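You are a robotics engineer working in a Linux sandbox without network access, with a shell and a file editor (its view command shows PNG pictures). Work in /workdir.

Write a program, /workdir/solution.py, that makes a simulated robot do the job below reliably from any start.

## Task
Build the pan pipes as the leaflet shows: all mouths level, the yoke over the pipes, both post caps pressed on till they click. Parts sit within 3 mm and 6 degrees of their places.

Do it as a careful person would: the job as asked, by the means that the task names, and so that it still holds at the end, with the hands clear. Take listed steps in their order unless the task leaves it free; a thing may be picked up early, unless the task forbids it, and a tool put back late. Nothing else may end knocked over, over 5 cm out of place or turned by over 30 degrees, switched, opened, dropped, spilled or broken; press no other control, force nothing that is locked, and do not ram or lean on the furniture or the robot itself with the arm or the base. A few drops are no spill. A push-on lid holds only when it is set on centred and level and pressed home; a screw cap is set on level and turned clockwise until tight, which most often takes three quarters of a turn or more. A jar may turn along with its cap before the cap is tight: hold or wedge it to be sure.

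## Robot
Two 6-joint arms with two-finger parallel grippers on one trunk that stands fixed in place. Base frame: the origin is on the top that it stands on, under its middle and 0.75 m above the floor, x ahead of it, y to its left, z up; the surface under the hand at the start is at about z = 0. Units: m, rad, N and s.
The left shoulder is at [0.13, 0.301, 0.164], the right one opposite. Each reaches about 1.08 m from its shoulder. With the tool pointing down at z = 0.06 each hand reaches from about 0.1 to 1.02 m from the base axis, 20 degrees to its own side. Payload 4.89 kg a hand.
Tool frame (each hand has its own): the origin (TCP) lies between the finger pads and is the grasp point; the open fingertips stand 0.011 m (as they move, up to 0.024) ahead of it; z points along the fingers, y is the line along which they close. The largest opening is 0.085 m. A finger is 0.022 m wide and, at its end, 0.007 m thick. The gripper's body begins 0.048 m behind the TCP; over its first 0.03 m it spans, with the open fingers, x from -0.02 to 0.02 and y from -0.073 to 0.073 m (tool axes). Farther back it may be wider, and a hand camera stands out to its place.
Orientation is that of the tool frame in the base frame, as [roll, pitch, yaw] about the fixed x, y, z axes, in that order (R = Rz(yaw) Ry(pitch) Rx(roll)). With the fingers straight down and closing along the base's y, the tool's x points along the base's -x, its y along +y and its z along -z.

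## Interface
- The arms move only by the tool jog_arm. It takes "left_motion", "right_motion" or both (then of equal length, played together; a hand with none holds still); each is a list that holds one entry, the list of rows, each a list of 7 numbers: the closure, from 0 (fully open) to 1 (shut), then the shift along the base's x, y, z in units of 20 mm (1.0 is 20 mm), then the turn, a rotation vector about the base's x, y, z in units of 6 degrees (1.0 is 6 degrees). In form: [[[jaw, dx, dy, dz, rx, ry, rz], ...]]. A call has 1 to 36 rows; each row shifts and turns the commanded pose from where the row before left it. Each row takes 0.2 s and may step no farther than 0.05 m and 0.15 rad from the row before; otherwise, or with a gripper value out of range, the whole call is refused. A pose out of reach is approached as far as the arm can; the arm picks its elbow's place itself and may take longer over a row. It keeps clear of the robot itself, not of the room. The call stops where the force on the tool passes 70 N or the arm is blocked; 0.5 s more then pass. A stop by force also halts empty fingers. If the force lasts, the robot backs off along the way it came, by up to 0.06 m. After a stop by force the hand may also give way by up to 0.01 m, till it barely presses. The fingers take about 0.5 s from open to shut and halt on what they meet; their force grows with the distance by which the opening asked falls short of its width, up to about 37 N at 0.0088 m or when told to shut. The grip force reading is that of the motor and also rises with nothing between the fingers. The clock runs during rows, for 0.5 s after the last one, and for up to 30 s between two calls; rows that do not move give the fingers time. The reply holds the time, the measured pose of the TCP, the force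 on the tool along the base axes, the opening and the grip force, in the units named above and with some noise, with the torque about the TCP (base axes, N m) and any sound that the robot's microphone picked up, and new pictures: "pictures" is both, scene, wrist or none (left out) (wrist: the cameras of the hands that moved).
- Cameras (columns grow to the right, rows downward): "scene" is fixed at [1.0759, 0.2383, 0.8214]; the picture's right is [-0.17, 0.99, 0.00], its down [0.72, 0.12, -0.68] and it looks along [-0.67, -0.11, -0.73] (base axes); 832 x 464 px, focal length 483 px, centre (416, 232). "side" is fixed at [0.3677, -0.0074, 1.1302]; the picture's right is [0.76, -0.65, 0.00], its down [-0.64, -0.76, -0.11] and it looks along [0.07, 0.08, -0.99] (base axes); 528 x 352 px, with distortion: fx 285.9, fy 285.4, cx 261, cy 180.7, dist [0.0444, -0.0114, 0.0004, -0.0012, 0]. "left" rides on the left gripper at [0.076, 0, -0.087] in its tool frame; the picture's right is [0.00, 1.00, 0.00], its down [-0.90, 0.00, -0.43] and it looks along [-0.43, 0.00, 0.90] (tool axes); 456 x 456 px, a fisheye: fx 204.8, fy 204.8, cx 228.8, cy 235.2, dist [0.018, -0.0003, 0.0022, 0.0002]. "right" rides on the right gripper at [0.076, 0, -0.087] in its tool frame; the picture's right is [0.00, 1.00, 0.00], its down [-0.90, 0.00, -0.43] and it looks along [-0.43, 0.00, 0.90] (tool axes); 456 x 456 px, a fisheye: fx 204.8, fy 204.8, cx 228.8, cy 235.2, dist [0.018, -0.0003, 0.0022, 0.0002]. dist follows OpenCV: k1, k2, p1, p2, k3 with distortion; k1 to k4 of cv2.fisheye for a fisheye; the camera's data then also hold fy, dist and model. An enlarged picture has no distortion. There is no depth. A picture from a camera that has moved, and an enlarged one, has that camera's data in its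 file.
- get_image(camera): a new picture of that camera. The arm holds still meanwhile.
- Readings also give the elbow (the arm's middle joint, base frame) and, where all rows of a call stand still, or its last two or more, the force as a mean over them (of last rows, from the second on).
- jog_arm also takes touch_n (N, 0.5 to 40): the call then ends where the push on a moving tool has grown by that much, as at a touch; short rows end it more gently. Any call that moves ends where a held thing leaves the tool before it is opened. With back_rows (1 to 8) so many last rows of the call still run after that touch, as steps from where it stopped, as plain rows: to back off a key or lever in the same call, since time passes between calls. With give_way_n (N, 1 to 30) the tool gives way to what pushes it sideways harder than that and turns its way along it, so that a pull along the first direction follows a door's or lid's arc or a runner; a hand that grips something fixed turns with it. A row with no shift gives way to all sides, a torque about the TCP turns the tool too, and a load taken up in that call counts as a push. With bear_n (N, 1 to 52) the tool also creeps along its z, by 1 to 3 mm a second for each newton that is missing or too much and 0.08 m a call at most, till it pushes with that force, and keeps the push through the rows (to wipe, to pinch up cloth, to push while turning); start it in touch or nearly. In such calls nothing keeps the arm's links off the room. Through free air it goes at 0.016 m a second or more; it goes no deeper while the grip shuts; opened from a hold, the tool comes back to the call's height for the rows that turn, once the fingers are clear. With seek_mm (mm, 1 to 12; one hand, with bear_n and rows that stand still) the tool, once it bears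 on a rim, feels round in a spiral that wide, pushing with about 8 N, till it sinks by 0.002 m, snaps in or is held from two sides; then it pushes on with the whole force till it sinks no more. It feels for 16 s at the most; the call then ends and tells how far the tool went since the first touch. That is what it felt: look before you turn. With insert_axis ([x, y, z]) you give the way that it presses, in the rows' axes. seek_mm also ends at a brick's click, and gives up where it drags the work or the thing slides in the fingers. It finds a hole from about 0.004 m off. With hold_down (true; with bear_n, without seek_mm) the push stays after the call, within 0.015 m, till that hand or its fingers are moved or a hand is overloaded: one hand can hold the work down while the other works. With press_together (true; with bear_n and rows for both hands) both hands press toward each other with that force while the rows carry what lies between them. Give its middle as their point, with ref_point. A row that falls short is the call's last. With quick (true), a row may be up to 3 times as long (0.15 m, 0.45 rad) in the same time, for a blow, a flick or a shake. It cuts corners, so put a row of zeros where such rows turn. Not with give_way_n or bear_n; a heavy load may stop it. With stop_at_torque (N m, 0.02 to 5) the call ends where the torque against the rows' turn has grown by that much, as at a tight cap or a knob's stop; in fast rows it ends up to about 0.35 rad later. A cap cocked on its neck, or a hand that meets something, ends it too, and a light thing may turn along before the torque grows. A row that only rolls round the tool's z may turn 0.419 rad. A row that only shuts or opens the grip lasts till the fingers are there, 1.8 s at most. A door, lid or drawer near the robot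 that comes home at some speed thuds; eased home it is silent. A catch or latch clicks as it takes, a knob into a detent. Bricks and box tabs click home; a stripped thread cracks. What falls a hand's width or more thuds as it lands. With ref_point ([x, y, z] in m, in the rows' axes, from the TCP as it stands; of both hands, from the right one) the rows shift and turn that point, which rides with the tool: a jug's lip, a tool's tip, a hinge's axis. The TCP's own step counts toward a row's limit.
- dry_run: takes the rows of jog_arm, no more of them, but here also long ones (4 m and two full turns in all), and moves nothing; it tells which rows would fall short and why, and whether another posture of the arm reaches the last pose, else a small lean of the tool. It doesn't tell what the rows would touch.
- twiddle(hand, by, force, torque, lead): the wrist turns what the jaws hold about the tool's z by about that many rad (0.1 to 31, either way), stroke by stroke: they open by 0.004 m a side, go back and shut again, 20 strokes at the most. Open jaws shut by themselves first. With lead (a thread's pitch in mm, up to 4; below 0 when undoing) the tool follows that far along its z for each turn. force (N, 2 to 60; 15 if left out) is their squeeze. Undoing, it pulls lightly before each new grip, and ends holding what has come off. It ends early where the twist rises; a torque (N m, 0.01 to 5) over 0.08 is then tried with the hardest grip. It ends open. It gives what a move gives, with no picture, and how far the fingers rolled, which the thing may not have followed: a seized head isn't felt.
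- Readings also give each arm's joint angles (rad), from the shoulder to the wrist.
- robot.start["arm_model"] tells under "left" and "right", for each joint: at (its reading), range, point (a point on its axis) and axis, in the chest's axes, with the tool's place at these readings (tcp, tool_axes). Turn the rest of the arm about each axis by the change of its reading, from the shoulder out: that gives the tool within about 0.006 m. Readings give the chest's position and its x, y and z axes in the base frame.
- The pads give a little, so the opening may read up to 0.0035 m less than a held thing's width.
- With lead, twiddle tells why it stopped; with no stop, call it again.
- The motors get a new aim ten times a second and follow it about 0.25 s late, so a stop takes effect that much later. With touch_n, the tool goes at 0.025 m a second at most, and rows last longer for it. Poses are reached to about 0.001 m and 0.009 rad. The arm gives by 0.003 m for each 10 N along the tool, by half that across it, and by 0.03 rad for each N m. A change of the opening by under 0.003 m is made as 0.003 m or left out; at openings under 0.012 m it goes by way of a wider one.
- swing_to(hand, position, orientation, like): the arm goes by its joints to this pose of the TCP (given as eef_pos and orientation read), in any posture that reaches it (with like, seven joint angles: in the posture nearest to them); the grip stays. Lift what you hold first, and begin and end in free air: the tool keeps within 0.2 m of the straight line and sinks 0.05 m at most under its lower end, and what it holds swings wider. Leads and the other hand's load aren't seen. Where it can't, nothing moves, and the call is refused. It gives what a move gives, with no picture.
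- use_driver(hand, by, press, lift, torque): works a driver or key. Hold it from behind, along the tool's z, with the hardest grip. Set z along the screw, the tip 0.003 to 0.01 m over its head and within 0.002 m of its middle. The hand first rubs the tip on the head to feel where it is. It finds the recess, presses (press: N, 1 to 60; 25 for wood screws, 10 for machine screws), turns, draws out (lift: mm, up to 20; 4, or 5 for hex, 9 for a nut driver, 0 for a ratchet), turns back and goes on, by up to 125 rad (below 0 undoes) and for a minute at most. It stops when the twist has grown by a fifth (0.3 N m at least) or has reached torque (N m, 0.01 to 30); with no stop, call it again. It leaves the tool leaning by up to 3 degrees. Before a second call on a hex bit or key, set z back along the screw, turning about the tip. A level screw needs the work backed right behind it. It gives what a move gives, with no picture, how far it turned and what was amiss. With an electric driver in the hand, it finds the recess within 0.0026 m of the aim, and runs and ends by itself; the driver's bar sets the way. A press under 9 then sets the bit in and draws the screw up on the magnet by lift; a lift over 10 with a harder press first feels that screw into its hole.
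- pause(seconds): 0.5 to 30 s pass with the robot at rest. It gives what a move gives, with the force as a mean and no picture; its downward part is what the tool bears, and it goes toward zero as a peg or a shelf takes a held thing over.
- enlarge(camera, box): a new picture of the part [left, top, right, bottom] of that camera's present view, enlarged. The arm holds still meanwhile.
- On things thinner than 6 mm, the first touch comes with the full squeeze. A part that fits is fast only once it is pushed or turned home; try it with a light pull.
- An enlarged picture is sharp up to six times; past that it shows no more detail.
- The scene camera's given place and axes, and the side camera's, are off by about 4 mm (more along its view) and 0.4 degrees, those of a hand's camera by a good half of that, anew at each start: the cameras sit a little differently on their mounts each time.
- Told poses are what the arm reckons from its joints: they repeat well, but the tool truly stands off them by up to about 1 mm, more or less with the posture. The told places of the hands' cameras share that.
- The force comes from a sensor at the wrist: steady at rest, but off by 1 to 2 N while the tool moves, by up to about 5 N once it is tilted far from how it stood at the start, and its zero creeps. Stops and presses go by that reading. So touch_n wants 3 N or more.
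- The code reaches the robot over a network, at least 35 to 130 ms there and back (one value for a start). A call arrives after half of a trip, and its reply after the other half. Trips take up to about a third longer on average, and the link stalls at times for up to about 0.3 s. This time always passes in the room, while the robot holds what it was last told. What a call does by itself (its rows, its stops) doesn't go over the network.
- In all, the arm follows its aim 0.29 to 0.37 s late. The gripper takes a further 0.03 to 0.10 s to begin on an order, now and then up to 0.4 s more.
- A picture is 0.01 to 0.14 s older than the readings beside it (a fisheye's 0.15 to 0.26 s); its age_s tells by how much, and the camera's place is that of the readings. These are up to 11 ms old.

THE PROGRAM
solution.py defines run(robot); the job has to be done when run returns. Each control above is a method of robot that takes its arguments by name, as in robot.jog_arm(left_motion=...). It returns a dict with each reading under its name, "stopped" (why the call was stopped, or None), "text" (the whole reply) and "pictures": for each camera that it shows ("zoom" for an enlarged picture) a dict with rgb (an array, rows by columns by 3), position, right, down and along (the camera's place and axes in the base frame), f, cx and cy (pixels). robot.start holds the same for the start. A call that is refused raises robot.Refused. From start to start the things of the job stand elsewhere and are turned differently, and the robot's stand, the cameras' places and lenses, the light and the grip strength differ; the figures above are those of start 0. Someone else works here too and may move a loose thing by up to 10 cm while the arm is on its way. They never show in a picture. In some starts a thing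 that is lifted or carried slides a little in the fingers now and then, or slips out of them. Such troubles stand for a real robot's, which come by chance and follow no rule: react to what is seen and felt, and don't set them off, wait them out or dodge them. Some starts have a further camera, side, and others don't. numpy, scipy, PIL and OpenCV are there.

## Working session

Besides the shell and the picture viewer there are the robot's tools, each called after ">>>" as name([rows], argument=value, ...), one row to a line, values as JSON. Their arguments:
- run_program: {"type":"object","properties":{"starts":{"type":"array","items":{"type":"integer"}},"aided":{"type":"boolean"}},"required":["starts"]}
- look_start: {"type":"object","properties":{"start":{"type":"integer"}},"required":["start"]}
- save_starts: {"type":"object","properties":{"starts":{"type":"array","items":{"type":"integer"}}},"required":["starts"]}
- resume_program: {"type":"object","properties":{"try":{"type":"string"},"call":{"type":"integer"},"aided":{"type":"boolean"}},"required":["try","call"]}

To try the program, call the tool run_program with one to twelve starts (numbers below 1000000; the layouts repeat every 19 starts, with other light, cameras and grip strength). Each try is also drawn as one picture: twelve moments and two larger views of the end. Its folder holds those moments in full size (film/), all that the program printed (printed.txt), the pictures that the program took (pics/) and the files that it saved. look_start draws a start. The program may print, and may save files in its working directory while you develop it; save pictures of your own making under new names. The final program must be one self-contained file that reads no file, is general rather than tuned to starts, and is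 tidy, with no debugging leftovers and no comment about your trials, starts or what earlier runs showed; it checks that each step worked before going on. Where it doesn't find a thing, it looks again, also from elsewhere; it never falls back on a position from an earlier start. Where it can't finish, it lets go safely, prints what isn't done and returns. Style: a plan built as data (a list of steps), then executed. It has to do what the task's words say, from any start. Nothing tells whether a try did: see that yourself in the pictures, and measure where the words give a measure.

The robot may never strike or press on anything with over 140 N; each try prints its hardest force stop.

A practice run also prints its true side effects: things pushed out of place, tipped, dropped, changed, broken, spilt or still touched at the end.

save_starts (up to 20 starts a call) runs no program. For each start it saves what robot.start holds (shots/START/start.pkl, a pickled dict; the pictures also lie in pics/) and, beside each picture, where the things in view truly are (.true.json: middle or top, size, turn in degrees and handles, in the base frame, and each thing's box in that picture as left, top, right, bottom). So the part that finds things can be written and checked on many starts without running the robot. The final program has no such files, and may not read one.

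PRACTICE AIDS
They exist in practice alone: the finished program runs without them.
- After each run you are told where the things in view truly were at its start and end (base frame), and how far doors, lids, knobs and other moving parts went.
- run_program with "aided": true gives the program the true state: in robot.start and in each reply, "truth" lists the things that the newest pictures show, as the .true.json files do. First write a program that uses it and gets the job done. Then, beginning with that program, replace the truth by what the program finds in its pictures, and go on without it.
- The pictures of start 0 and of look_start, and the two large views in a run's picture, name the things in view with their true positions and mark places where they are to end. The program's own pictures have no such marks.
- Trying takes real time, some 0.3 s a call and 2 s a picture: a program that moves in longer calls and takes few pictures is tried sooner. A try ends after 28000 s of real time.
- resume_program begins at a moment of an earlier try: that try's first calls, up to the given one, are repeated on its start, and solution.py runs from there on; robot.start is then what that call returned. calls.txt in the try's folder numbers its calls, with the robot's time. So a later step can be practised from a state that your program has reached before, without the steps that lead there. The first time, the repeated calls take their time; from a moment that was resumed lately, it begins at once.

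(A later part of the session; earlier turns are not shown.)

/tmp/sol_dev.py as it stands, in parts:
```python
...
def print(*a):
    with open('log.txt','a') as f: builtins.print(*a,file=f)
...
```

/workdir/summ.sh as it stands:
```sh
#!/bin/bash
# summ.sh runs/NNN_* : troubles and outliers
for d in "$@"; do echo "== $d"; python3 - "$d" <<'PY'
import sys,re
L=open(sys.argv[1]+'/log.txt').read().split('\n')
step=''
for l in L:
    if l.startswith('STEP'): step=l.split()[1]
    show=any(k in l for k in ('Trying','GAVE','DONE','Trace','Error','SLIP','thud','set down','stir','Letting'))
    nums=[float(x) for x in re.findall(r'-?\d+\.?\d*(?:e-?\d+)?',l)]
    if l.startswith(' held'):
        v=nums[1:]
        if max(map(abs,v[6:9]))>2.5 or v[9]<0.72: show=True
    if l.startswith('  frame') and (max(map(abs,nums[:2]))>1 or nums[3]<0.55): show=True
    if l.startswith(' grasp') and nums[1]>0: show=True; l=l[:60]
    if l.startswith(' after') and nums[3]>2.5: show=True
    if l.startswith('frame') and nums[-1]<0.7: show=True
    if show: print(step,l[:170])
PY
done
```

>>> run_program(starts=[100,101,102,103,104,105,106,107,108,109])

```text
start 100: the program ran to its end; ended at 555 s after 336 calls; force stops 0; side effects: none; picture: runs/037_start100/film.png
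truly, at the start (base frame, m): do pipe middle [0.405, 0.37, 0.096], turned -90.0 degrees; re pipe middle [0.305, -0.05, 0.087], turned -90.0 degrees; mi pipe middle [0.305, 0.44, 0.079], turned -90.0 degrees; fa pipe middle [0.405, -0.12, 0.075], turned -90.0 degrees; sol pipe middle [0.305, 0.37, 0.069], turned -90.0 degrees; la pipe middle [0.305, -0.19, 0.063], turned -90.0 degrees; si pipe middle [0.305, 0.51, 0.057], turned -90.0 degrees; high do pipe middle [0.405, -0.05, 0.055], turned -90.0 degrees; high re pipe middle [0.405, 0.44, 0.051], turned -90.0 degrees; pipe yoke middle [0.215, 0.16, 0.025], turned -90.0 degrees; post cap middle [0.172, 0.272, 0.017], turned 147.0 degrees; post cap middle [0.236, -0.1, 0.017], turned -54.0 degrees; bar lamp arm middle [0.475, 0.946, 0.322], turned to -0.0 degrees (shut 0.0, open 50.0); bar lamp middle [0.475, 0.845, 0.142], turned 0.0 degrees; bar lamp switch middle [0.44, 0.845, 0.023], turned to -0.0 degrees (shut 0.0, open 24.0); headphones middle [0.122, 0.795, 0.02], turned 100.0 degrees
truly, at the end (base frame, m): do pipe middle [0.36, 0.242, 0.11], turned -90.0 degrees; re pipe middle [0.36, 0.221, 0.119], turned -90.0 degrees; mi pipe middle [0.361, 0.201, 0.127], turned -90.0 degrees; fa pipe middle [0.36, 0.18, 0.131], turned -90.0 degrees; sol pipe middle [0.36, 0.16, 0.137], turned -90.0 degrees; la pipe middle [0.36, 0.139, 0.143], turned -90.0 degrees; si pipe middle [0.361, 0.119, 0.148], turned -78.0 degrees; high do pipe middle [0.36, 0.098, 0.151], turned -90.0 degrees; high re pipe middle [0.36, 0.078, 0.155], turned -90.0 degrees; pipe yoke middle [0.36, 0.16, 0.159], turned -90.0 degrees; post cap middle [0.36, 0.054, 0.171], turned 147.0 degrees; post cap middle [0.36, 0.266, 0.171], turned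 -57.0 degrees; pan pipe frame middle [0.36, 0.16, 0.09], turned -90.0 degrees; rubber stamp middle [0.23, -1.0, 0.034], turned -90.0 degrees; pan pipe work board middle [0.325, 0.16, 0.016], turned -90.0 degrees; record card middle [0.23, -0.867, 0.001], turned -86.0 degrees
truly, parts that move: bar lamp arm turns from 0 (shut) to 50 (open) degrees: -0 at the start, -0 to -0 on the way, -0 at the end; bar lamp switch turns from 0 (shut) to 24 (open) degrees: -0 at the start, -0 to -0 on the way, -0 at the end; electric pencil sharpener start key slides from 0 (shut) to 3 (open) mm: -0 at the start, -0 to -0 on the way, -0 at the end; card terminal six key slides from 0 (shut) to 3 (open) mm: -0 at the start, -0 to -0 on the way, -0 at the end; card terminal three key slides from 0 (shut) to 3 (open) mm: -0 at the start, -0 to -0 on the way, -0 at the end; electric pencil sharpener shavings drawer slides from 0 (shut) to 70 (open) mm: 0 at the start, 0 to 0 on the way, 0 at the end; label printer battery cover turns from 0 (shut) to 115 (open) degrees: 0 at the start, 0 to 0 on the way, 0 at the end; label printer letter q key slides from 0 (shut) to 3 (open) mm: -0 at the start, -0 to -0 on the way, -0 at the end

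start 101: the program ran to its end; ended at 592 s after 352 calls; force stops 0; side effects: none; picture: runs/037_start101/film.png
truly, at the start (base frame, m): do pipe middle [0.405, 0.37, 0.096], turned -90.0 degrees; re pipe middle [0.305, -0.05, 0.087], turned -90.0 degrees; mi pipe middle [0.305, 0.44, 0.079], turned -90.0 degrees; fa pipe middle [0.405, -0.12, 0.075], turned -90.0 degrees; sol pipe middle [0.305, 0.37, 0.069], turned -90.0 degrees; la pipe middle [0.305, -0.19, 0.063], turned -90.0 degrees; si pipe middle [0.305, 0.51, 0.057], turned -90.0 degrees; high do pipe middle [0.405, -0.05, 0.055], turned -90.0 degrees; high re pipe middle [0.405, 0.44, 0.051], turned -90.0 degrees; pipe yoke middle [0.215, 0.16, 0.025], turned -90.0 degrees; post cap middle [0.197, 0.329, 0.017], turned 7.0 degrees; post cap middle [0.157, 0.232, 0.017], turned 149.0 degrees; pan pipe frame middle [0.36, 0.16, 0.09], turned -90.0 degrees; electric pencil sharpener start key middle [0.555, 0.312, 0.112], slid to -0.0 (shut 0.0, open 0.003); pan pipe work board middle [0.325, 0.16, 0.016], turned -90.0 degrees; electric pencil sharpener middle [0.59, 0.3, 0.055], turned -90.0 degrees
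truly, at the end (base frame, m): do pipe middle [0.36, 0.242, 0.11], turned -90.0 degrees; re pipe middle [0.36, 0.221, 0.119], turned -90.0 degrees; mi pipe middle [0.361, 0.201, 0.127], turned -90.0 degrees; fa pipe middle [0.36, 0.18, 0.131], turned -90.0 degrees; sol pipe middle [0.36, 0.16, 0.137], turned -90.0 degrees; la pipe middle [0.361, 0.139, 0.143], turned -90.0 degrees; si pipe middle [0.361, 0.119, 0.148], turned -90.0 degrees; high do pipe middle [0.361, 0.098, 0.151], turned -90.0 degrees; high re pipe middle [0.36, 0.077, 0.155], turned -90.0 degrees; pipe yoke middle [0.361, 0.159, 0.159], turned -90.0 degrees; post cap middle [0.36, 0.266, 0.171], turned 7.0 degrees; post cap middle [0.36, 0.054, 0.171], turned 156.0 degrees; pan pipe frame middle [0.36, 0.16, 0.09], turned -90.0 degrees; rubber stamp middle [0.23, -1.0, 0.034], turned -90.0 degrees; pan pipe work board middle [0.325, 0.16, 0.016], turned -90.0 degrees; record card middle [0.23, -0.867, 0.001], turned -86.0 degrees
truly, parts that move: electric pencil sharpener start key slides from 0 (shut) to 3 (open) mm: -0 at the start, -0 to -0 on the way, -0 at the end; electric pencil sharpener shavings drawer slides from 0 (shut) to 70 (open) mm: 0 at the start, 0 to 0 on the way, 0 at the end; label printer battery cover turns from 0 (shut) to 115 (open) degrees: 0 at the start, 0 to 0 on the way, 0 at the end; label printer letter q key slides from 0 (shut) to 3 (open) mm: -0 at the start, -0 to -0 on the way, -0 at the end; label printer letter w key slides from 0 (shut) to 3 (open) mm: -0 at the start, -0 to -0 on the way, -0 at the end; label printer letter a key slides from 0 (shut) to 3 (open) mm: -0 at the start, -0 to -0 on the way, -0 at the end; label printer letter z key slides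 from 0 (shut) to 3 (open) mm: -0 at the start, -0 to -0 on the way, -0 at the end

start 102: the program ran to its end; ended at 574 s after 333 calls; force stops 0; side effects: none; picture: runs/037_start102/film.png
truly, at the start (base frame, m): do pipe middle [0.405, 0.52, 0.096], turned -90.0 degrees; re pipe middle [0.305, 0.1, 0.087], turned -90.0 degrees; mi pipe middle [0.305, 0.59, 0.079], turned -90.0 degrees; fa pipe middle [0.405, 0.03, 0.075], turned -90.0 degrees; sol pipe middle [0.305, 0.52, 0.069], turned -90.0 degrees; la pipe middle [0.305, -0.04, 0.063], turned -90.0 degrees; si pipe middle [0.305, 0.66, 0.057], turned -90.0 degrees; high do pipe middle [0.405, 0.1, 0.055], turned -90.0 degrees; high re pipe middle [0.405, 0.59, 0.051], turned -90.0 degrees; pipe yoke middle [0.215, 0.31, 0.025], turned -90.0 degrees; post cap middle [0.397, 0.688, 0.017], turned -120.0 degrees; post cap middle [0.289, 0.205, 0.017], turned 69.0 degrees; electric pencil sharpener start key middle [0.555, 0.462, 0.112], slid to -0.0 (shut 0.0, open 0.003); electric pencil sharpener middle [0.59, 0.45, 0.055], turned -90.0 degrees; pan pipe frame middle [0.36, 0.31, 0.09], turned -90.0 degrees; electric pencil sharpener shavings drawer middle [0.579, 0.45, 0.019], slid to 0.0 (shut 0.0, open 0.07)
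truly, at the end (base frame, m): do pipe middle [0.36, 0.392, 0.11], turned -90.0 degrees; re pipe middle [0.36, 0.371, 0.119], turned -90.0 degrees; mi pipe middle [0.36, 0.351, 0.127], turned -90.0 degrees; fa pipe middle [0.36, 0.33, 0.131], turned -90.0 degrees; sol pipe middle [0.36, 0.31, 0.137], turned -76.0 degrees; la pipe middle [0.36, 0.29, 0.143], turned -90.0 degrees; si pipe middle [0.361, 0.269, 0.148], turned -99.0 degrees; high do pipe middle [0.36, 0.248, 0.151], turned -90.0 degrees; high re pipe middle [0.36, 0.228, 0.155], turned -91.0 degrees; pipe yoke middle [0.36, 0.31, 0.159], turned -90.0 degrees; post cap middle [0.36, 0.416, 0.171], turned -120.0 degrees; post cap middle [0.36, 0.204, 0.171], turned 69.0 degrees; pan pipe frame middle [0.36, 0.31, 0.09], turned -90.0 degrees; rubber stamp middle [0.23, -0.85, 0.034], turned -90.0 degrees; pan pipe work board middle [0.325, 0.31, 0.016], turned -90.0 degrees; battery charger middle [0.578, 0.22, 0.014], turned -90.0 degrees
truly, parts that move: electric pencil sharpener start key slides from 0 (shut) to 3 (open) mm: -0 at the start, -0 to -0 on the way, -0 at the end; electric pencil sharpener shavings drawer slides from 0 (shut) to 70 (open) mm: 0 at the start, 0 to 0 on the way, 0 at the end; label printer battery cover turns from 0 (shut) to 115 (open) degrees: 0 at the start, 0 to 0 on the way, 0 at the end; label printer letter q key slides from 0 (shut) to 3 (open) mm: -0 at the start, -0 to -0 on the way, -0 at the end; label printer letter w key slides from 0 (shut) to 3 (open) mm: -0 at the start, -0 to -0 on the way, -0 at the end; label printer letter a key slides from 0 (shut) to 3 (open) mm: -0 at the start, -0 to -0 on the way, -0 at the end; label printer letter z key slides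 from 0 (shut) to 3 (open) mm: -0 at the start, -0 to -0 on the way, -0 at the end

start 103: the program ran to its end; ended at 541 s after 312 calls; force stops 0; side effects: none; picture: runs/037_start103/film.png
truly, at the start (base frame, m): do pipe middle [0.405, 0.37, 0.096], turned -90.0 degrees; re pipe middle [0.305, -0.05, 0.087], turned -90.0 degrees; mi pipe middle [0.305, 0.44, 0.079], turned -90.0 degrees; fa pipe middle [0.405, -0.12, 0.075], turned -90.0 degrees; sol pipe middle [0.305, 0.37, 0.069], turned -90.0 degrees; la pipe middle [0.305, -0.19, 0.063], turned -90.0 degrees; si pipe middle [0.305, 0.51, 0.057], turned -90.0 degrees; high do pipe middle [0.405, -0.05, 0.055], turned -90.0 degrees; high re pipe middle [0.405, 0.44, 0.051], turned -90.0 degrees; pipe yoke middle [0.215, 0.16, 0.025], turned -90.0 degrees; post cap middle [0.47, 0.278, 0.017], turned 109.0 degrees; post cap middle [0.262, -0.005, 0.017], turned -126.0 degrees; bar lamp arm middle [0.475, 0.946, 0.322], turned to -0.0 degrees (shut 0.0, open 50.0); bar lamp middle [0.475, 0.845, 0.142], turned 0.0 degrees; bar lamp switch middle [0.44, 0.845, 0.023], turned to -0.0 degrees (shut 0.0, open 24.0); headphones middle [0.122, 0.795, 0.02], turned 100.0 degrees
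truly, at the end (base frame, m): do pipe middle [0.36, 0.242, 0.11], turned -90.0 degrees; re pipe middle [0.36, 0.222, 0.119], turned -77.0 degrees; mi pipe middle [0.36, 0.201, 0.127], turned -90.0 degrees; fa pipe middle [0.36, 0.18, 0.131], turned -90.0 degrees; sol pipe middle [0.36, 0.16, 0.137], turned -90.0 degrees; la pipe middle [0.36, 0.139, 0.143], turned -90.0 degrees; si pipe middle [0.361, 0.119, 0.148], turned -90.0 degrees; high do pipe middle [0.36, 0.098, 0.151], turned -90.0 degrees; high re pipe middle [0.36, 0.078, 0.155], turned -90.0 degrees; pipe yoke middle [0.361, 0.16, 0.159], turned -90.0 degrees; post cap middle [0.36, 0.266, 0.171], turned -19.0 degrees; post cap middle [0.36, 0.054, 0.171], turned -125.0 degrees; pan pipe frame middle [0.36, 0.16, 0.09], turned -90.0 degrees; rubber stamp middle [0.23, -1.0, 0.034], turned -90.0 degrees; pan pipe work board middle [0.325, 0.16, 0.016], turned -90.0 degrees; record card middle [0.23, -0.867, 0.001], turned -86.0 degrees
truly, parts that move: bar lamp arm turns from 0 (shut) to 50 (open) degrees: -0 at the start, -0 to -0 on the way, -0 at the end; bar lamp switch turns from 0 (shut) to 24 (open) degrees: -0 at the start, -0 to -0 on the way, -0 at the end; electric pencil sharpener start key slides from 0 (shut) to 3 (open) mm: -0 at the start, -0 to -0 on the way, -0 at the end; card terminal six key slides from 0 (shut) to 3 (open) mm: -0 at the start, -0 to -0 on the way, -0 at the end; card terminal three key slides from 0 (shut) to 3 (open) mm: -0 at the start, -0 to -0 on the way, -0 at the end; electric pencil sharpener shavings drawer slides from 0 (shut) to 70 (open) mm: 0 at the start, 0 to 0 on the way, 0 at the end; battery charger front bay spring slides from 0 (shut) to 3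 (open) mm: -0 at the start, -0 to -0 on the way, -0 at the end; battery charger back bay spring slides from 0 (shut) to 3 (open) mm: -0 at the start, -0 to -0 on the way, -0 at the end

start 104: the program ran to its end; ended at 657 s after 394 calls; force stops 0; side effects: none; picture: runs/037_start104/film.png
truly, at the start (base frame, m): do pipe middle [0.405, 0.52, 0.096], turned -90.0 degrees; re pipe middle [0.305, 0.1, 0.087], turned -90.0 degrees; mi pipe middle [0.305, 0.59, 0.079], turned -90.0 degrees; fa pipe middle [0.405, 0.03, 0.075], turned -90.0 degrees; sol pipe middle [0.305, 0.52, 0.069], turned -90.0 degrees; la pipe middle [0.305, -0.04, 0.063], turned -90.0 degrees; si pipe middle [0.305, 0.66, 0.057], turned -90.0 degrees; high do pipe middle [0.405, 0.1, 0.055], turned -90.0 degrees; high re pipe middle [0.405, 0.59, 0.051], turned -90.0 degrees; pipe yoke middle [0.215, 0.31, 0.025], turned -90.0 degrees; post cap middle [0.471, 0.341, 0.017], turned 36.0 degrees; post cap middle [0.491, 0.246, 0.017], turned -164.0 degrees; headphones middle [0.122, 0.945, 0.02], turned 100.0 degrees; bar lamp arm middle [0.475, 1.096, 0.322], turned to -0.0 degrees (shut 0.0, open 50.0); bar lamp middle [0.475, 0.995, 0.142], turned 0.0 degrees; wireless charging pad middle [0.58, -0.02, 0.006], turned -90.0 degrees
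truly, at the end (base frame, m): do pipe middle [0.361, 0.392, 0.11], turned -108.0 degrees; re pipe middle [0.36, 0.371, 0.119], turned -90.0 degrees; mi pipe middle [0.361, 0.351, 0.127], turned -90.0 degrees; fa pipe middle [0.361, 0.33, 0.131], turned -90.0 degrees; sol pipe middle [0.36, 0.31, 0.137], turned -90.0 degrees; la pipe middle [0.361, 0.289, 0.143], turned -90.0 degrees; si pipe middle [0.361, 0.269, 0.148], turned -90.0 degrees; high do pipe middle [0.36, 0.249, 0.151], turned -90.0 degrees; high re pipe middle [0.36, 0.228, 0.155], turned -111.0 degrees; pipe yoke middle [0.361, 0.31, 0.159], turned -90.0 degrees; post cap middle [0.36, 0.416, 0.171], turned 33.0 degrees; post cap middle [0.36, 0.204, 0.171], turned -73.0 degrees; pan pipe frame middle [0.36, 0.31, 0.09], turned -90.0 degrees; rubber stamp middle [0.23, -0.85, 0.034], turned -90.0 degrees; pan pipe work board middle [0.325, 0.31, 0.016], turned -90.0 degrees; battery charger middle [0.578, 0.22, 0.014], turned -90.0 degrees
truly, parts that move: bar lamp arm turns from 0 (shut) to 50 (open) degrees: -0 at the start, -0 to -0 on the way, -0 at the end; bar lamp switch turns from 0 (shut) to 24 (open) degrees: -0 at the start, -0 to -0 on the way, -0 at the end; electric pencil sharpener start key slides from 0 (shut) to 3 (open) mm: -0 at the start, -0 to -0 on the way, -0 at the end; electric pencil sharpener shavings drawer slides from 0 (shut) to 70 (open) mm: 0 at the start, 0 to 0 on the way, 0 at the end; label printer battery cover turns from 0 (shut) to 115 (open) degrees: 0 at the start, 0 to 0 on the way, 0 at the end; label printer letter q key slides from 0 (shut) to 3 (open) mm: -0 at the start, -0 to -0 on the way, -0 at the end; label printer letter w key slides from 0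 (shut) to 3 (open) mm: -0 at the start, -0 to -0 on the way, -0 at the end; label printer letter a key slides from 0 (shut) to 3 (open) mm: -0 at the start, -0 to -0 on the way, -0 at the end

start 105: the program ran to its end; ended at 578 s after 347 calls; force stops 0; side effects: none; picture: runs/037_start105/film.png
truly, at the start (base frame, m): do pipe middle [0.405, 0.37, 0.096], turned -90.0 degrees; re pipe middle [0.305, -0.05, 0.087], turned -90.0 degrees; mi pipe middle [0.305, 0.44, 0.079], turned -90.0 degrees; fa pipe middle [0.405, -0.12, 0.075], turned -90.0 degrees; sol pipe middle [0.305, 0.37, 0.069], turned -90.0 degrees; la pipe middle [0.305, -0.19, 0.063], turned -90.0 degrees; si pipe middle [0.305, 0.51, 0.057], turned -90.0 degrees; high do pipe middle [0.405, -0.05, 0.055], turned -90.0 degrees; high re pipe middle [0.405, 0.44, 0.051], turned -90.0 degrees; pipe yoke middle [0.215, 0.16, 0.025], turned -90.0 degrees; post cap middle [0.146, 0.188, 0.008], turned 139.0 degrees; post cap middle [0.287, 0.201, 0.017], turned -126.0 degrees; bar lamp arm middle [0.475, 0.946, 0.322], turned to -0.0 degrees (shut 0.0, open 50.0); pan pipe frame middle [0.36, 0.16, 0.09], turned -90.0 degrees; bar lamp middle [0.475, 0.845, 0.142], turned 0.0 degrees; pan pipe work board middle [0.325, 0.16, 0.016], turned -90.0 degrees
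truly, at the end (base frame, m): do pipe middle [0.356, 0.24, 0.11], turned -69.0 degrees; re pipe middle [0.356, 0.22, 0.119], turned -105.0 degrees; mi pipe middle [0.357, 0.199, 0.127], turned -89.0 degrees; fa pipe middle [0.357, 0.179, 0.131], turned -89.0 degrees; sol pipe middle [0.358, 0.158, 0.137], turned -89.0 degrees; la pipe middle [0.358, 0.138, 0.143], turned -88.0 degrees; si pipe middle [0.359, 0.117, 0.148], turned -78.0 degrees; high do pipe middle [0.359, 0.097, 0.151], turned -89.0 degrees; high re pipe middle [0.36, 0.076, 0.155], turned -89.0 degrees; pipe yoke middle [0.358, 0.158, 0.159], turned -89.0 degrees; post cap middle [0.36, 0.053, 0.171], turned 139.0 degrees; post cap middle [0.355, 0.264, 0.171], turned -87.0 degrees; pan pipe frame middle [0.358, 0.158, 0.09], turned -89.0 degrees; rubber stamp middle [0.23, -1.0, 0.034], turned -90.0 degrees; pan pipe work board middle [0.325, 0.16, 0.016], turned -90.0 degrees; record card middle [0.23, -0.867, 0.001], turned -86.0 degrees
truly, parts that move: bar lamp arm turns from 0 (shut) to 50 (open) degrees: -0 at the start, -0 to -0 on the way, -0 at the end; electric pencil sharpener start key slides from 0 (shut) to 3 (open) mm: -0 at the start, -0 to -0 on the way, -0 at the end; electric pencil sharpener shavings drawer slides from 0 (shut) to 70 (open) mm: 0 at the start, 0 to 0 on the way, 0 at the end; label printer battery cover turns from 0 (shut) to 115 (open) degrees: 0 at the start, 0 to 0 on the way, 0 at the end; label printer letter q key slides from 0 (shut) to 3 (open) mm: -0 at the start, -0 to -0 on the way, -0 at the end; label printer letter w key slides from 0 (shut) to 3 (open) mm: -0 at the start, -0 to -0 on the way, -0 at the end; label printer letter a key slides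 from 0 (shut) to 3 (open) mm: -0 at the start, -0 to -0 on the way, -0 at the end; label printer letter z key slides from 0 (shut) to 3 (open) mm: -0 at the start, -0 to -0 on the way, -0 at the end

start 106: the program ran to its end; ended at 716 s after 440 calls; force stops 0; side effects: none; picture: runs/037_start106/film.png
truly, at the start (base frame, m): do pipe middle [0.405, 0.32, 0.096], turned -90.0 degrees; re pipe middle [0.305, -0.1, 0.087], turned -90.0 degrees; mi pipe middle [0.305, 0.39, 0.079], turned -90.0 degrees; fa pipe middle [0.405, -0.17, 0.075], turned -90.0 degrees; sol pipe middle [0.305, 0.32, 0.069], turned -90.0 degrees; la pipe middle [0.305, -0.24, 0.063], turned -90.0 degrees; si pipe middle [0.305, 0.46, 0.057], turned -90.0 degrees; high do pipe middle [0.405, -0.1, 0.055], turned -90.0 degrees; high re pipe middle [0.405, 0.39, 0.051], turned -90.0 degrees; pipe yoke middle [0.215, 0.11, 0.025], turned -90.0 degrees; post cap middle [0.439, 0.34, 0.017], turned -115.0 degrees; post cap middle [0.168, 0.099, 0.017], turned 178.0 degrees; bar lamp arm middle [0.475, 0.896, 0.322], turned to -0.0 degrees (shut 0.0, open 50.0); bar lamp middle [0.475, 0.795, 0.142], turned 0.0 degrees; pan pipe frame middle [0.36, 0.11, 0.09], turned -90.0 degrees; bar lamp switch middle [0.44, 0.795, 0.023], turned to -0.0 degrees (shut 0.0, open 24.0)
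truly, at the end (base frame, m): do pipe middle [0.36, 0.192, 0.11], turned -90.0 degrees; re pipe middle [0.36, 0.171, 0.119], turned -90.0 degrees; mi pipe middle [0.36, 0.151, 0.127], turned -90.0 degrees; fa pipe middle [0.36, 0.13, 0.131], turned -90.0 degrees; sol pipe middle [0.361, 0.11, 0.137], turned -98.0 degrees; la pipe middle [0.36, 0.09, 0.143], turned -90.0 degrees; si pipe middle [0.36, 0.069, 0.148], turned -90.0 degrees; high do pipe middle [0.36, 0.049, 0.151], turned -90.0 degrees; high re pipe middle [0.361, 0.028, 0.155], turned -90.0 degrees; pipe yoke middle [0.36, 0.11, 0.159], turned -90.0 degrees; post cap middle [0.36, 0.216, 0.171], turned -122.0 degrees; post cap middle [0.36, 0.004, 0.171], turned -100.0 degrees; pan pipe frame middle [0.36, 0.11, 0.09], turned -90.0 degrees; record card middle [0.23, -0.917, 0.001], turned -86.0 degrees; card terminal six key middle [0.259, -0.784, 0.028], slid to -0.0 (shut 0.0, open 0.003); card terminal three key middle [0.28, -0.784, 0.028], slid to -0.0 (shut 0.0, open 0.003)
truly, parts that move: bar lamp arm turns from 0 (shut) to 50 (open) degrees: -0 at the start, -0 to -0 on the way, -0 at the end; bar lamp switch turns from 0 (shut) to 24 (open) degrees: -0 at the start, -0 to -0 on the way, -0 at the end; electric pencil sharpener start key slides from 0 (shut) to 3 (open) mm: -0 at the start, -0 to -0 on the way, -0 at the end; card terminal five key slides from 0 (shut) to 3 (open) mm: -0 at the start, -0 to -0 on the way, -0 at the end; card terminal two key slides from 0 (shut) to 3 (open) mm: -0 at the start, -0 to -0 on the way, -0 at the end; electric pencil sharpener shavings drawer slides from 0 (shut) to 70 (open) mm: 0 at the start, 0 to 0 on the way, 0 at the end; label printer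 battery cover turns from 0 (shut) to 115 (open) degrees: 0 at the start, 0 to 0 on the way, 0 at the end; label printer letter q key slides from 0 (shut) to 3 (open) mm: -0 at the start, -0 to -0 on the way, -0 at the end

start 107: the program ran to its end; ended at 602 s after 439 calls; force stops 0; side effects: none; picture: runs/037_start107/film.png
truly, at the start (base frame, m): do pipe middle [0.405, 0.52, 0.096], turned -90.0 degrees; re pipe middle [0.305, 0.1, 0.087], turned -90.0 degrees; mi pipe middle [0.305, 0.59, 0.079], turned -90.0 degrees; fa pipe middle [0.405, 0.03, 0.075], turned -90.0 degrees; sol pipe middle [0.305, 0.52, 0.069], turned -90.0 degrees; la pipe middle [0.305, -0.04, 0.063], turned -90.0 degrees; si pipe middle [0.305, 0.66, 0.057], turned -90.0 degrees; high do pipe middle [0.405, 0.1, 0.055], turned -90.0 degrees; high re pipe middle [0.405, 0.59, 0.051], turned -90.0 degrees; pipe yoke middle [0.215, 0.31, 0.025], turned -90.0 degrees; post cap middle [0.147, 0.316, 0.008], turned -9.0 degrees; post cap middle [0.379, 0.149, 0.017], turned -76.0 degrees; electric pencil sharpener start key middle [0.555, 0.462, 0.112], slid to -0.0 (shut 0.0, open 0.003); wireless charging pad middle [0.58, -0.02, 0.006], turned -90.0 degrees; electric pencil sharpener middle [0.59, 0.45, 0.055], turned -90.0 degrees; battery charger middle [0.578, 0.22, 0.014], turned -90.0 degrees
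truly, at the end (base frame, m): do pipe middle [0.36, 0.392, 0.11], turned -97.0 degrees; re pipe middle [0.36, 0.371, 0.119], turned -90.0 degrees; mi pipe middle [0.36, 0.351, 0.127], turned -104.0 degrees; fa pipe middle [0.36, 0.331, 0.131], turned -101.0 degrees; sol pipe middle [0.36, 0.31, 0.137], turned -90.0 degrees; la pipe middle [0.36, 0.29, 0.143], turned -90.0 degrees; si pipe middle [0.36, 0.269, 0.148], turned -90.0 degrees; high do pipe middle [0.36, 0.249, 0.151], turned -90.0 degrees; high re pipe middle [0.36, 0.228, 0.155], turned -104.0 degrees; pipe yoke middle [0.36, 0.309, 0.159], turned -90.0 degrees; post cap middle [0.36, 0.204, 0.171], turned -25.0 degrees; post cap middle [0.36, 0.416, 0.171], turned -72.0 degrees; pan pipe frame middle [0.36, 0.31, 0.09], turned -90.0 degrees; rubber stamp middle [0.23, -0.85, 0.034], turned -90.0 degrees; pan pipe work board middle [0.325, 0.31, 0.016], turned -90.0 degrees; battery charger middle [0.578, 0.22, 0.014], turned -90.0 degrees
truly, parts that move: electric pencil sharpener start key slides from 0 (shut) to 3 (open) mm: -0 at the start, -0 to -0 on the way, -0 at the end; electric pencil sharpener shavings drawer slides from 0 (shut) to 70 (open) mm: 0 at the start, 0 to 0 on the way, 0 at the end; label printer battery cover turns from 0 (shut) to 115 (open) degrees: 0 at the start, 0 to 0 on the way, 0 at the end; label printer letter q key slides from 0 (shut) to 3 (open) mm: -0 at the start, -0 to -0 on the way, -0 at the end; label printer letter w key slides from 0 (shut) to 3 (open) mm: -0 at the start, -0 to -0 on the way, -0 at the end; label printer letter a key slides from 0 (shut) to 3 (open) mm: -0 at the start, -0 to -0 on the way, -0 at the end; label printer letter z key slides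 from 0 (shut) to 3 (open) mm: -0 at the start, -0 to -0 on the way, -0 at the end

start 108: the program ran to its end; ended at 627 s after 352 calls; force stops 0; side effects: none; picture: runs/037_start108/film.png
truly, at the start (base frame, m): do pipe middle [0.405, 0.37, 0.096], turned -90.0 degrees; re pipe middle [0.305, -0.05, 0.087], turned -90.0 degrees; mi pipe middle [0.305, 0.44, 0.079], turned -90.0 degrees; fa pipe middle [0.405, -0.12, 0.075], turned -90.0 degrees; sol pipe middle [0.305, 0.37, 0.069], turned -90.0 degrees; la pipe middle [0.305, -0.19, 0.063], turned -90.0 degrees; si pipe middle [0.305, 0.51, 0.057], turned -90.0 degrees; high do pipe middle [0.405, -0.05, 0.055], turned -90.0 degrees; high re pipe middle [0.405, 0.44, 0.051], turned -90.0 degrees; pipe yoke middle [0.215, 0.16, 0.025], turned -90.0 degrees; post cap middle [0.184, 0.433, 0.017], turned -4.0 degrees; post cap middle [0.429, 0.19, 0.017], turned -79.0 degrees; bar lamp arm middle [0.475, 0.946, 0.322], turned to -0.0 degrees (shut 0.0, open 50.0); pan pipe frame middle [0.36, 0.16, 0.09], turned -90.0 degrees; battery charger middle [0.578, 0.07, 0.014], turned -90.0 degrees; bar lamp middle [0.475, 0.845, 0.142], turned 0.0 degrees
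truly, at the end (base frame, m): do pipe middle [0.36, 0.242, 0.11], turned -90.0 degrees; re pipe middle [0.36, 0.221, 0.119], turned -90.0 degrees; mi pipe middle [0.36, 0.201, 0.127], turned -81.0 degrees; fa pipe middle [0.36, 0.18, 0.131], turned -90.0 degrees; sol pipe middle [0.36, 0.16, 0.137], turned -80.0 degrees; la pipe middle [0.361, 0.139, 0.143], turned -90.0 degrees; si pipe middle [0.36, 0.119, 0.148], turned -75.0 degrees; high do pipe middle [0.36, 0.098, 0.151], turned -90.0 degrees; high re pipe middle [0.361, 0.077, 0.155], turned -90.0 degrees; pipe yoke middle [0.36, 0.16, 0.159], turned -90.0 degrees; post cap middle [0.36, 0.266, 0.171], turned -55.0 degrees; post cap middle [0.36, 0.054, 0.171], turned -76.0 degrees; pan pipe frame middle [0.36, 0.16, 0.09], turned -90.0 degrees; rubber stamp middle [0.23, -1.0, 0.034], turned -90.0 degrees; pan pipe work board middle [0.325, 0.16, 0.016], turned -90.0 degrees; record card middle [0.23, -0.867, 0.001], turned -86.0 degrees
truly, parts that move: bar lamp arm turns from 0 (shut) to 50 (open) degrees: -0 at the start, -0 to -0 on the way, -0 at the end; bar lamp switch turns from 0 (shut) to 24 (open) degrees: -0 at the start, -0 to -0 on the way, -0 at the end; electric pencil sharpener start key slides from 0 (shut) to 3 (open) mm: -0 at the start, -0 to -0 on the way, -0 at the end; electric pencil sharpener shavings drawer slides from 0 (shut) to 70 (open) mm: 0 at the start, 0 to 0 on the way, 0 at the end; label printer battery cover turns from 0 (shut) to 115 (open) degrees: 0 at the start, 0 to 0 on the way, 0 at the end; label printer letter q key slides from 0 (shut) to 3 (open) mm: -0 at the start, -0 to -0 on the way, -0 at the end; label printer letter w key slides from 0 (shut) to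 3 (open) mm: -0 at the start, -0 to -0 on the way, -0 at the end; label printer letter a key slides from 0 (shut) to 3 (open) mm: -0 at the start, -0 to -0 on the way, -0 at the end

start 109: the program ran to its end; ended at 555 s after 315 calls; force stops 0; side effects: none; picture: runs/037_start109/film.png
truly, at the start (base frame, m): do pipe middle [0.405, 0.37, 0.096], turned -90.0 degrees; re pipe middle [0.305, -0.05, 0.087], turned -90.0 degrees; mi pipe middle [0.305, 0.44, 0.079], turned -90.0 degrees; fa pipe middle [0.405, -0.12, 0.075], turned -90.0 degrees; sol pipe middle [0.305, 0.37, 0.069], turned -90.0 degrees; la pipe middle [0.305, -0.19, 0.063], turned -90.0 degrees; si pipe middle [0.305, 0.51, 0.057], turned -90.0 degrees; high do pipe middle [0.405, -0.05, 0.055], turned -90.0 degrees; high re pipe middle [0.405, 0.44, 0.051], turned -90.0 degrees; pipe yoke middle [0.215, 0.16, 0.025], turned -90.0 degrees; post cap middle [0.331, 0.556, 0.017], turned 78.0 degrees; post cap middle [0.22, -0.221, 0.017], turned -52.0 degrees; bar lamp arm middle [0.475, 0.946, 0.322], turned to -0.0 degrees (shut 0.0, open 50.0); battery charger plug middle [0.745, 0.0, 0.075], turned -90.0 degrees; battery charger middle [0.578, 0.07, 0.014], turned -90.0 degrees; battery charger cord middle [0.695, 0.034, 0.011]
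truly, at the end (base frame, m): do pipe middle [0.36, 0.242, 0.11], turned -89.0 degrees; re pipe middle [0.36, 0.221, 0.119], turned -90.0 degrees; mi pipe middle [0.361, 0.2, 0.127], turned -90.0 degrees; fa pipe middle [0.361, 0.18, 0.131], turned -90.0 degrees; sol pipe middle [0.36, 0.16, 0.137], turned -90.0 degrees; la pipe middle [0.36, 0.139, 0.143], turned -90.0 degrees; si pipe middle [0.36, 0.119, 0.148], turned -105.0 degrees; high do pipe middle [0.36, 0.098, 0.151], turned -90.0 degrees; high re pipe middle [0.36, 0.078, 0.155], turned -90.0 degrees; pipe yoke middle [0.36, 0.16, 0.159], turned -90.0 degrees; post cap middle [0.36, 0.054, 0.171], turned 77.0 degrees; post cap middle [0.36, 0.266, 0.171], turned -52.0 degrees; pan pipe frame middle [0.36, 0.16, 0.09], turned -90.0 degrees; rubber stamp middle [0.23, -1.0, 0.034], turned -90.0 degrees; pan pipe work board middle [0.325, 0.16, 0.016], turned -90.0 degrees; record card middle [0.23, -0.867, 0.001], turned -86.0 degrees
truly, parts that move: bar lamp arm turns from 0 (shut) to 50 (open) degrees: -0 at the start, -0 to -0 on the way, -0 at the end; bar lamp switch turns from 0 (shut) to 24 (open) degrees: -0 at the start, -0 to -0 on the way, -0 at the end; electric pencil sharpener start key slides from 0 (shut) to 3 (open) mm: -0 at the start, -0 to -0 on the way, -0 at the end; electric pencil sharpener shavings drawer slides from 0 (shut) to 70 (open) mm: 0 at the start, 0 to 0 on the way, 0 at the end; label printer battery cover turns from 0 (shut) to 115 (open) degrees: 0 at the start, 0 to 0 on the way, 0 at the end; label printer letter q key slides from 0 (shut) to 3 (open) mm: -0 at the start, -0 to -0 on the way, -0 at the end; label printer letter w key slides from 0 (shut) to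 3 (open) mm: -0 at the start, -0 to -0 on the way, -0 at the end; label printer letter a key slides from 0 (shut) to 3 (open) mm: -0 at the start, -0 to -0 on the way, -0 at the end
```

```bash
cd /workdir; ./summ.sh runs/037_* | grep -v "set down\| grasp" | cut -c1-150; grep -c "HEARD snap" runs/037_*/log.txt
```

```text
== runs/037_start100
14  stir [359.7  55.  180.2] [-0.5  0.6  0.3]
16 DONE 555.1
== runs/037_start101
14  stir [360.   53.6 179.1] [-0.6  1.2  3.3]
16 DONE 592.4
== runs/037_start102
12  stir [360.1 415.5 181.3] [1.  0.5 0.7]
14  stir [359.  204.1 178.8] [ 2.9 -1.1  2.3]
16 DONE 574.0
== runs/037_start103
11  held 20 [-0.  -0.2 -5.1] [-0.1  1.2  1.2] [-0.1 -0.2 -5.1] 0.78 0.032 0 0
12  stir [360.4 265.  181. ] [-2.1 -2.3  1.8]
14  stir [360.4  54.2 178.5] [0.5 0.7 2.1]
16 DONE 541.2
== runs/037_start104
12 Trying to put on the first cap: the post cap is not where it was.
14  stir [360.4 204.6 179.7] [-0.3 -2.7  2.8]
16 DONE 657.1
== runs/037_start105
12  stir [359.9 265.  178.7] [0.3 0.  2.7]
14  stir [360.   53.6 184.7] [-1.7  3.6  3.3]
14  stir [360.1  52.6 182.6] [-0.9  0.6 -0.8]
16 DONE 577.5
== runs/037_start106
12    HEARD thud 456.5 [359.9 215.6 247.3]
12    SLIP 456.5 [359.9 215.6 247.3] stopped in row 15 (left hand): the held thing left the tool; the commanded pose is now the measured one
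12 Trying to put on the first cap: the part slipped out of the fingers.
12  stir [360.5 216.3 182.4] [ 0.4 -0.7  0.6]
16 DONE 715.5
== runs/037_start107
12  stir [360.  415.5 181.3] [-2.2 -1.8  0.6]
14  stir [359.  203.1 185.1] [2.7 3.  3.1]
14  stir [358.4 203.2 181.3] [2.7 1.  1.2]
16 DONE 602.3
== runs/037_start108
2  after [360.  242.4  26.9] 3.8 [ 0.  -0.1  0.5]
4  after [359.5 201.2  62.4] 5.5 [-0.2  0.4  0.8]
5  after [360.9 180.3  70.6] 6.4 [-0.3  0.1  0.9]
6  after [359.8 160.6  84.6] 7.0 [-0.4 -0.5  0.6]
7  after [360.  139.7  97.2] 7.6 [-0.1 -0.1  1. ]
8  after [360.2 118.9 108. ] 7.8 [-0.4  0.4  1.5]
9  after [359.8  98.6 112.3] 7.2 [ 0.  -0.1  1.3]
10  after [359.8  77.8 121.7] 7.7 [0.1 0.1 1.3]
11  held 19 [ 0.1 -0.3 -3.5] [-0.1  0.8 -1.4] [ 0.1 -0.3 -3.5] 0.86 0.0316 0 0
14  stir [360.2  54.4 182.3] [ 0.8 -0.2  0.9]
16 DONE 627.4
== runs/037_start109
11  stir [359.6 159.8 168.9] [ 0.6 -0.6  0. ]
14  stir [360.1  54.2 182.1] [1.3 2.9 2. ]
16 DONE 555.3
runs/037_start100/log.txt:2
runs/037_start101/log.txt:2
runs/037_start102/log.txt:2
runs/037_start103/log.txt:2
runs/037_start104/log.txt:2
runs/037_start105/log.txt:2
runs/037_start106/log.txt:2
runs/037_start107/log.txt:2
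runs/037_start108/log.txt:2
runs/037_start109/log.txt:2
```

```bash
cd /workdir && grep -n "  frame\|^frame" runs/037_start105/log.txt | cut -c1-80; awk '/STEP 11/,/STEP 16/' runs/037_start105/log.txt | cut -c1-150
```

```text
20:frame [359.9 160.    0. ] -90.0770559079917 0.9
35:  frame [0.  0.1 0. ] 0.9
46:  frame [ 0.1 -0.3  0. ] 0.94
57:  frame [-0.2 -0.1  0. ] 0.95
68:  frame [0.2 0.2 0. ] 0.97
79:  frame [-0.2  0.3  0. ] 0.98
91:  frame [ 0.  -0.3  0. ] 0.97
103:  frame [ 0.3 -0.1  0. ] 0.94
116:  frame [ 0.  -0.2  0. ] 0.92
127:  frame [-0.   0.2  0. ] 0.85
137:  frame [0.  0.1 0. ] 0.95
155:  frame [-0.4 -0.1  0. ] 0.81
183:  frame [ 0.3 -0.   0. ] 0.83
STEP 11 lay the yoke over the pipes 392.8
 grasp yoke 270 0 0.18 9.0 46.0
  yoke [214.7 160.3  28.2] -89.94811309549786 0.7884823889051787 0.86
  yoke [215.1 160.   28.3] -89.92025932144922 0.5129812881643877 0.86
 width 0.0316 41.3 [ 0.1 -0.5 -0.8]
 held 19 [-0.  -0.6 -0.3] [-0.1  1.  -0.9] [-0.1 -0.6 -0.3] 0.9 0.0316 0 0
  frame [0.  0.1 0. ] 0.95
 held 20 [ 0.1 -0.4 -0.3] [-0.1 -1.6  1.7] [ 0.1 -0.4 -0.3] 0.82 0.0316 0 0
 miss [0.4 0.3 0. ]
 lower [360.2 159.6 162.4] [ 0.3 -0.7 -0.7] [10.  4.  1.]
  yoke [360.2 159.6 161.5] -90.0411742400958 0.0596135780924553 0.64
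STEP 12 put on the first cap 419.6
 grasp post cap 22 30 1.25 9.0 32.0
  cap [286.9 200.9  24. ] 1.0 0.95
  cap [286.8 201.   24. ] 1.0 0.94
 width 0.016 40.9 [ 0.4 -1.4 -0.6]
 set down [244.9 189.3  24. ] [ 0. 60. 30.] 0.06661113836330393
   STOP 448.2 [241.2 183.9  36.7] [-0.4 -0.   5.1] [-0.2 -1.3 -1.3] [ 26. -12.  -2.]
 down [-0.4 -0.   0.1] [-0.2 -1.3 -1.3]
 grasp post cap 90 0 0.16 9.0 32.0
  cap [244.3 189.5  24. ] 1.0 1.0
  cap [244.2 189.5  24. ] 1.0 1.0
 width 0.016 41.0 [-0.1 -0.5 -0.2]
 held 21 [-0.  -0.  -0.7] [0. 0. 0.] [-0.  -0.  -0.7] 1.0 0.016 0 0
  frame [-0.4 -0.1  0. ] 0.81
 miss [ 0.2 -0.  -0. ]
   STOP 471.6 [360.5 265.1 197.5] [ 0.4 -0.1  8.4] [-0.2 -1.  -0.3] [ 9. -2.  1.]
 lower [360.3 265.6 185.2] [-0.2 -1.  -0.3] [ 9. -2.  1.]
 stir [359.9 265.  178.7] [0.3 0.  2.7]
 seated [ 0.3 -0.8  0.7] [-0.2 -0.2  7.8]
   again [-0.8  0.7 -2.8]
  cap [359.9 264.9 178. ] 0.83 0.86
STEP 13 press the first cap till it clicks 482.4
 press 10 [0.4 0.5 1.5] [-1.8 -0.2 10.9]
 press 25 [0.7 0.6 1.2] [-5.1  0.3 25.9]
   HEARD snap 493.4 [360.5 266.1 202.4]
 press 38 [0.6 0.4 0.4] [-7.9  3.4 37.1]
   again [ -0.9  -0.4 -14.5]
  cap [360.5 265.6 178. ] 0.86 0.89
STEP 14 put on the second cap 498.2
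 grasp post cap 180 15 1.18 0.0 32.0
  cap [146.4 188.1  15. ] 0.91 0.97
  cap [146.7 187.9  15. ] 0.94 0.98
 width 0.016 40.4 [-0.1 -0.2 -0.3]
 set down [184.9 149.2  24. ] [  0.  179.9  15.1] 0.06661300340039016
   STOP 517.8 [182.5 149.2  36.5] [ 0.4 -0.4  4.9] [ 0.5  0.1 -0.3] [-1.  5.  2.]
 down [ 0.4 -0.4 -0.1] [ 0.5  0.1 -0.3]
 grasp post cap 270 0 0.28 9.0 32.0
  cap [184.8 149.6  24. ] 1.0 1.0
  cap [184.7 150.   24. ] 1.0 1.0
 width 0.016 40.4 [-0.1 -0.7 -0.8]
 held 22 [-0.3 -0.2 -1.1] [0. 0. 0.] [-0.3 -0.2 -1.1] 1.0 0.016 0 0
  frame [ 0.3 -0.   0. ] 0.83
 miss [ 0.4 -0.7  0. ]
 miss [-0.4  0.4 -0. ]
   STOP 543.9 [360.6  53.2 198.5] [ 0.  -0.   8.9] [-0.2 -0.6  0.1] [ 7. -4.  3.]
 lower [360.4  52.9 185.7] [-0.2 -0.6  0.1] [ 7. -4.  3.]
 stir [360.   53.6 184.7] [-1.7  3.6  3.3]
   STOP 548.2 [360.2  54.  197.4] [0.  0.2 7.6] [0.2 0.  0.2] [9. 0. 3.]
 lower [360.   53.7 184.6] [0.2 0.  0.2] [9. 0. 3.]
 stir [360.1  52.6 182.6] [-0.9  0.6 -0.8]
   STOP 552.5 [360.6  53.1 194.4] [0.3 0.2 4.6] [-0.6 -0.3 -1.2] [ 7. -1.  3.]
 lower [360.4  52.8 181.6] [-0.6 -0.3 -1.2] [ 7. -1.  3.]
 seated [ 0.3 -0.9 -0.1] [-1.4  0.4  7.5]
   again [ 0.2  0.1 -3.1]
  cap [360.3  52.9 178. ] 0.84 0.81
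STEP 15 press the second cap till it clicks 560.1
 press 10 [-0.2 -0.6  1.3] [-1.4  1.  10. ]
   HEARD snap 568.7 [359.7  53.1 202.3]
 press 25 [-0.3 -0.5  0.3] [-4.2  3.1 24.5]
   again [ -0.2   0.3 -10.5]
  cap [360.2  52.5 178. ] 0.91 0.86
STEP 16 lift the hand clear 573.6
```

View /workdir/runs/037_start105/film.png

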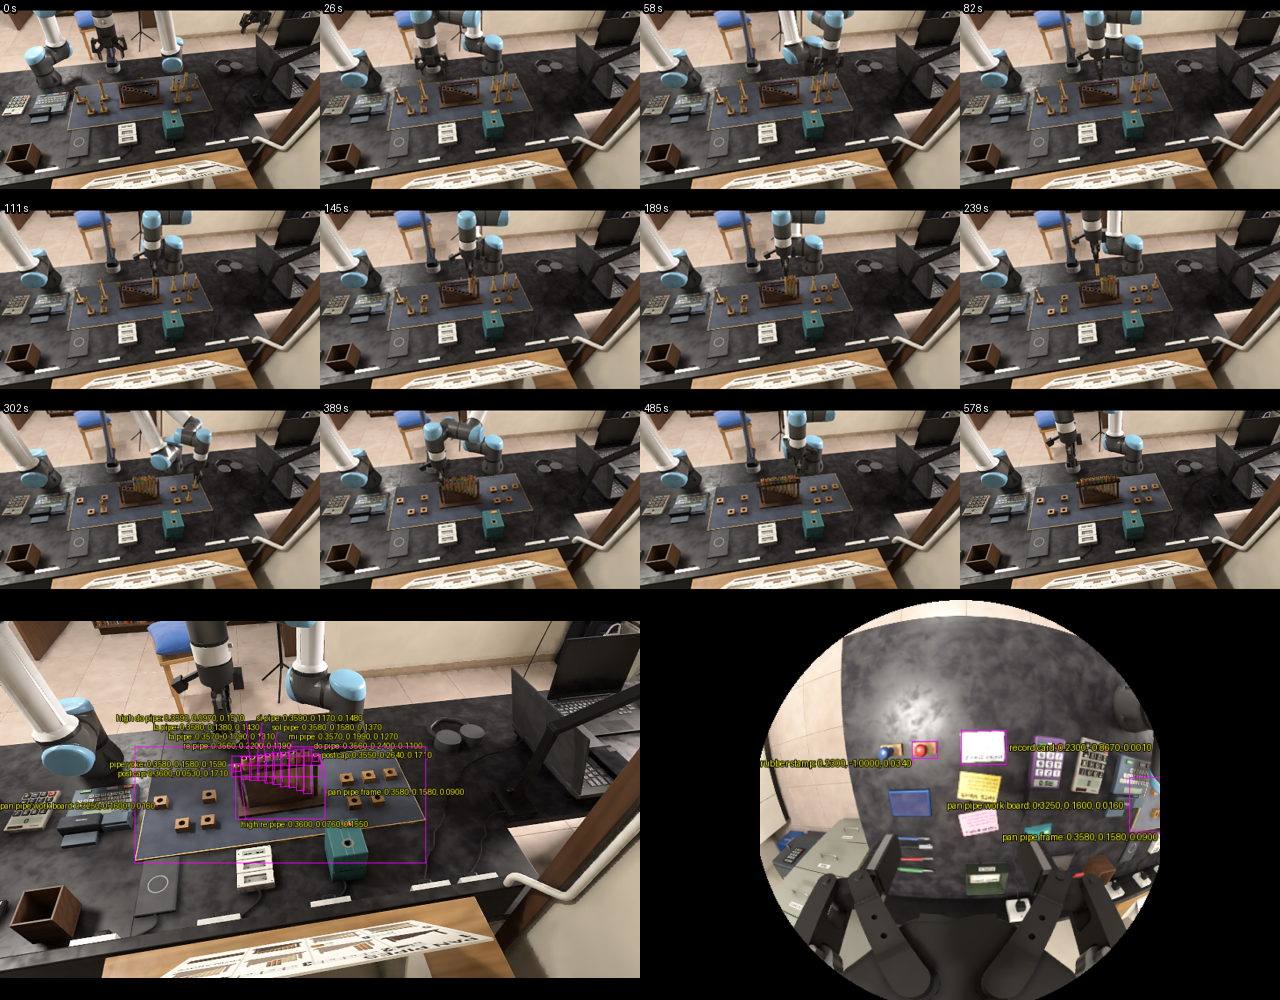

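```bash
cd /workdir && tail -32 runs/037_start105/calls.txt | tr '\n' ';'; cat > solution.py <<'EOF'
def run(robot):
    r=robot.get_image(camera='scene')
    print([(t['name'],t.get('middle'),t.get('turn'),t.get('turned')) for t in r['truth'] if 'frame' in t['name'] or 'cap' in t['name']])
EOF
```

```text
316 528.6 s enlarge;317 528.7 s dry_run;318 530.4 s jog_arm;319 532.8 s jog_arm;320 532.8 s enlarge;321 534.4 s jog_arm;322 539.0 s jog_arm;323 539.1 s enlarge;324 539.2 s enlarge;325 540.9 s jog_arm;326 542.6 s jog_arm;327 543.9 s jog_arm;328 547.2 s jog_arm;329 548.2 s jog_arm;330 551.5 s jog_arm;331 552.5 s jog_arm;332 554.8 s jog_arm;333 556.7 s jog_arm;334 558.4 s jog_arm;335 560.1 s jog_arm;336 560.1 s enlarge;337 562.5 s jog_arm;338 564.1 s jog_arm;339 566.4 s jog_arm;340 568.7 s jog_arm;341 570.4 s jog_arm;342 572.1 s jog_arm;343 573.6 s jog_arm;344 573.6 s enlarge;345 573.7 s dry_run;346 575.8 s jog_arm;347 577.5 s jog_arm;
```

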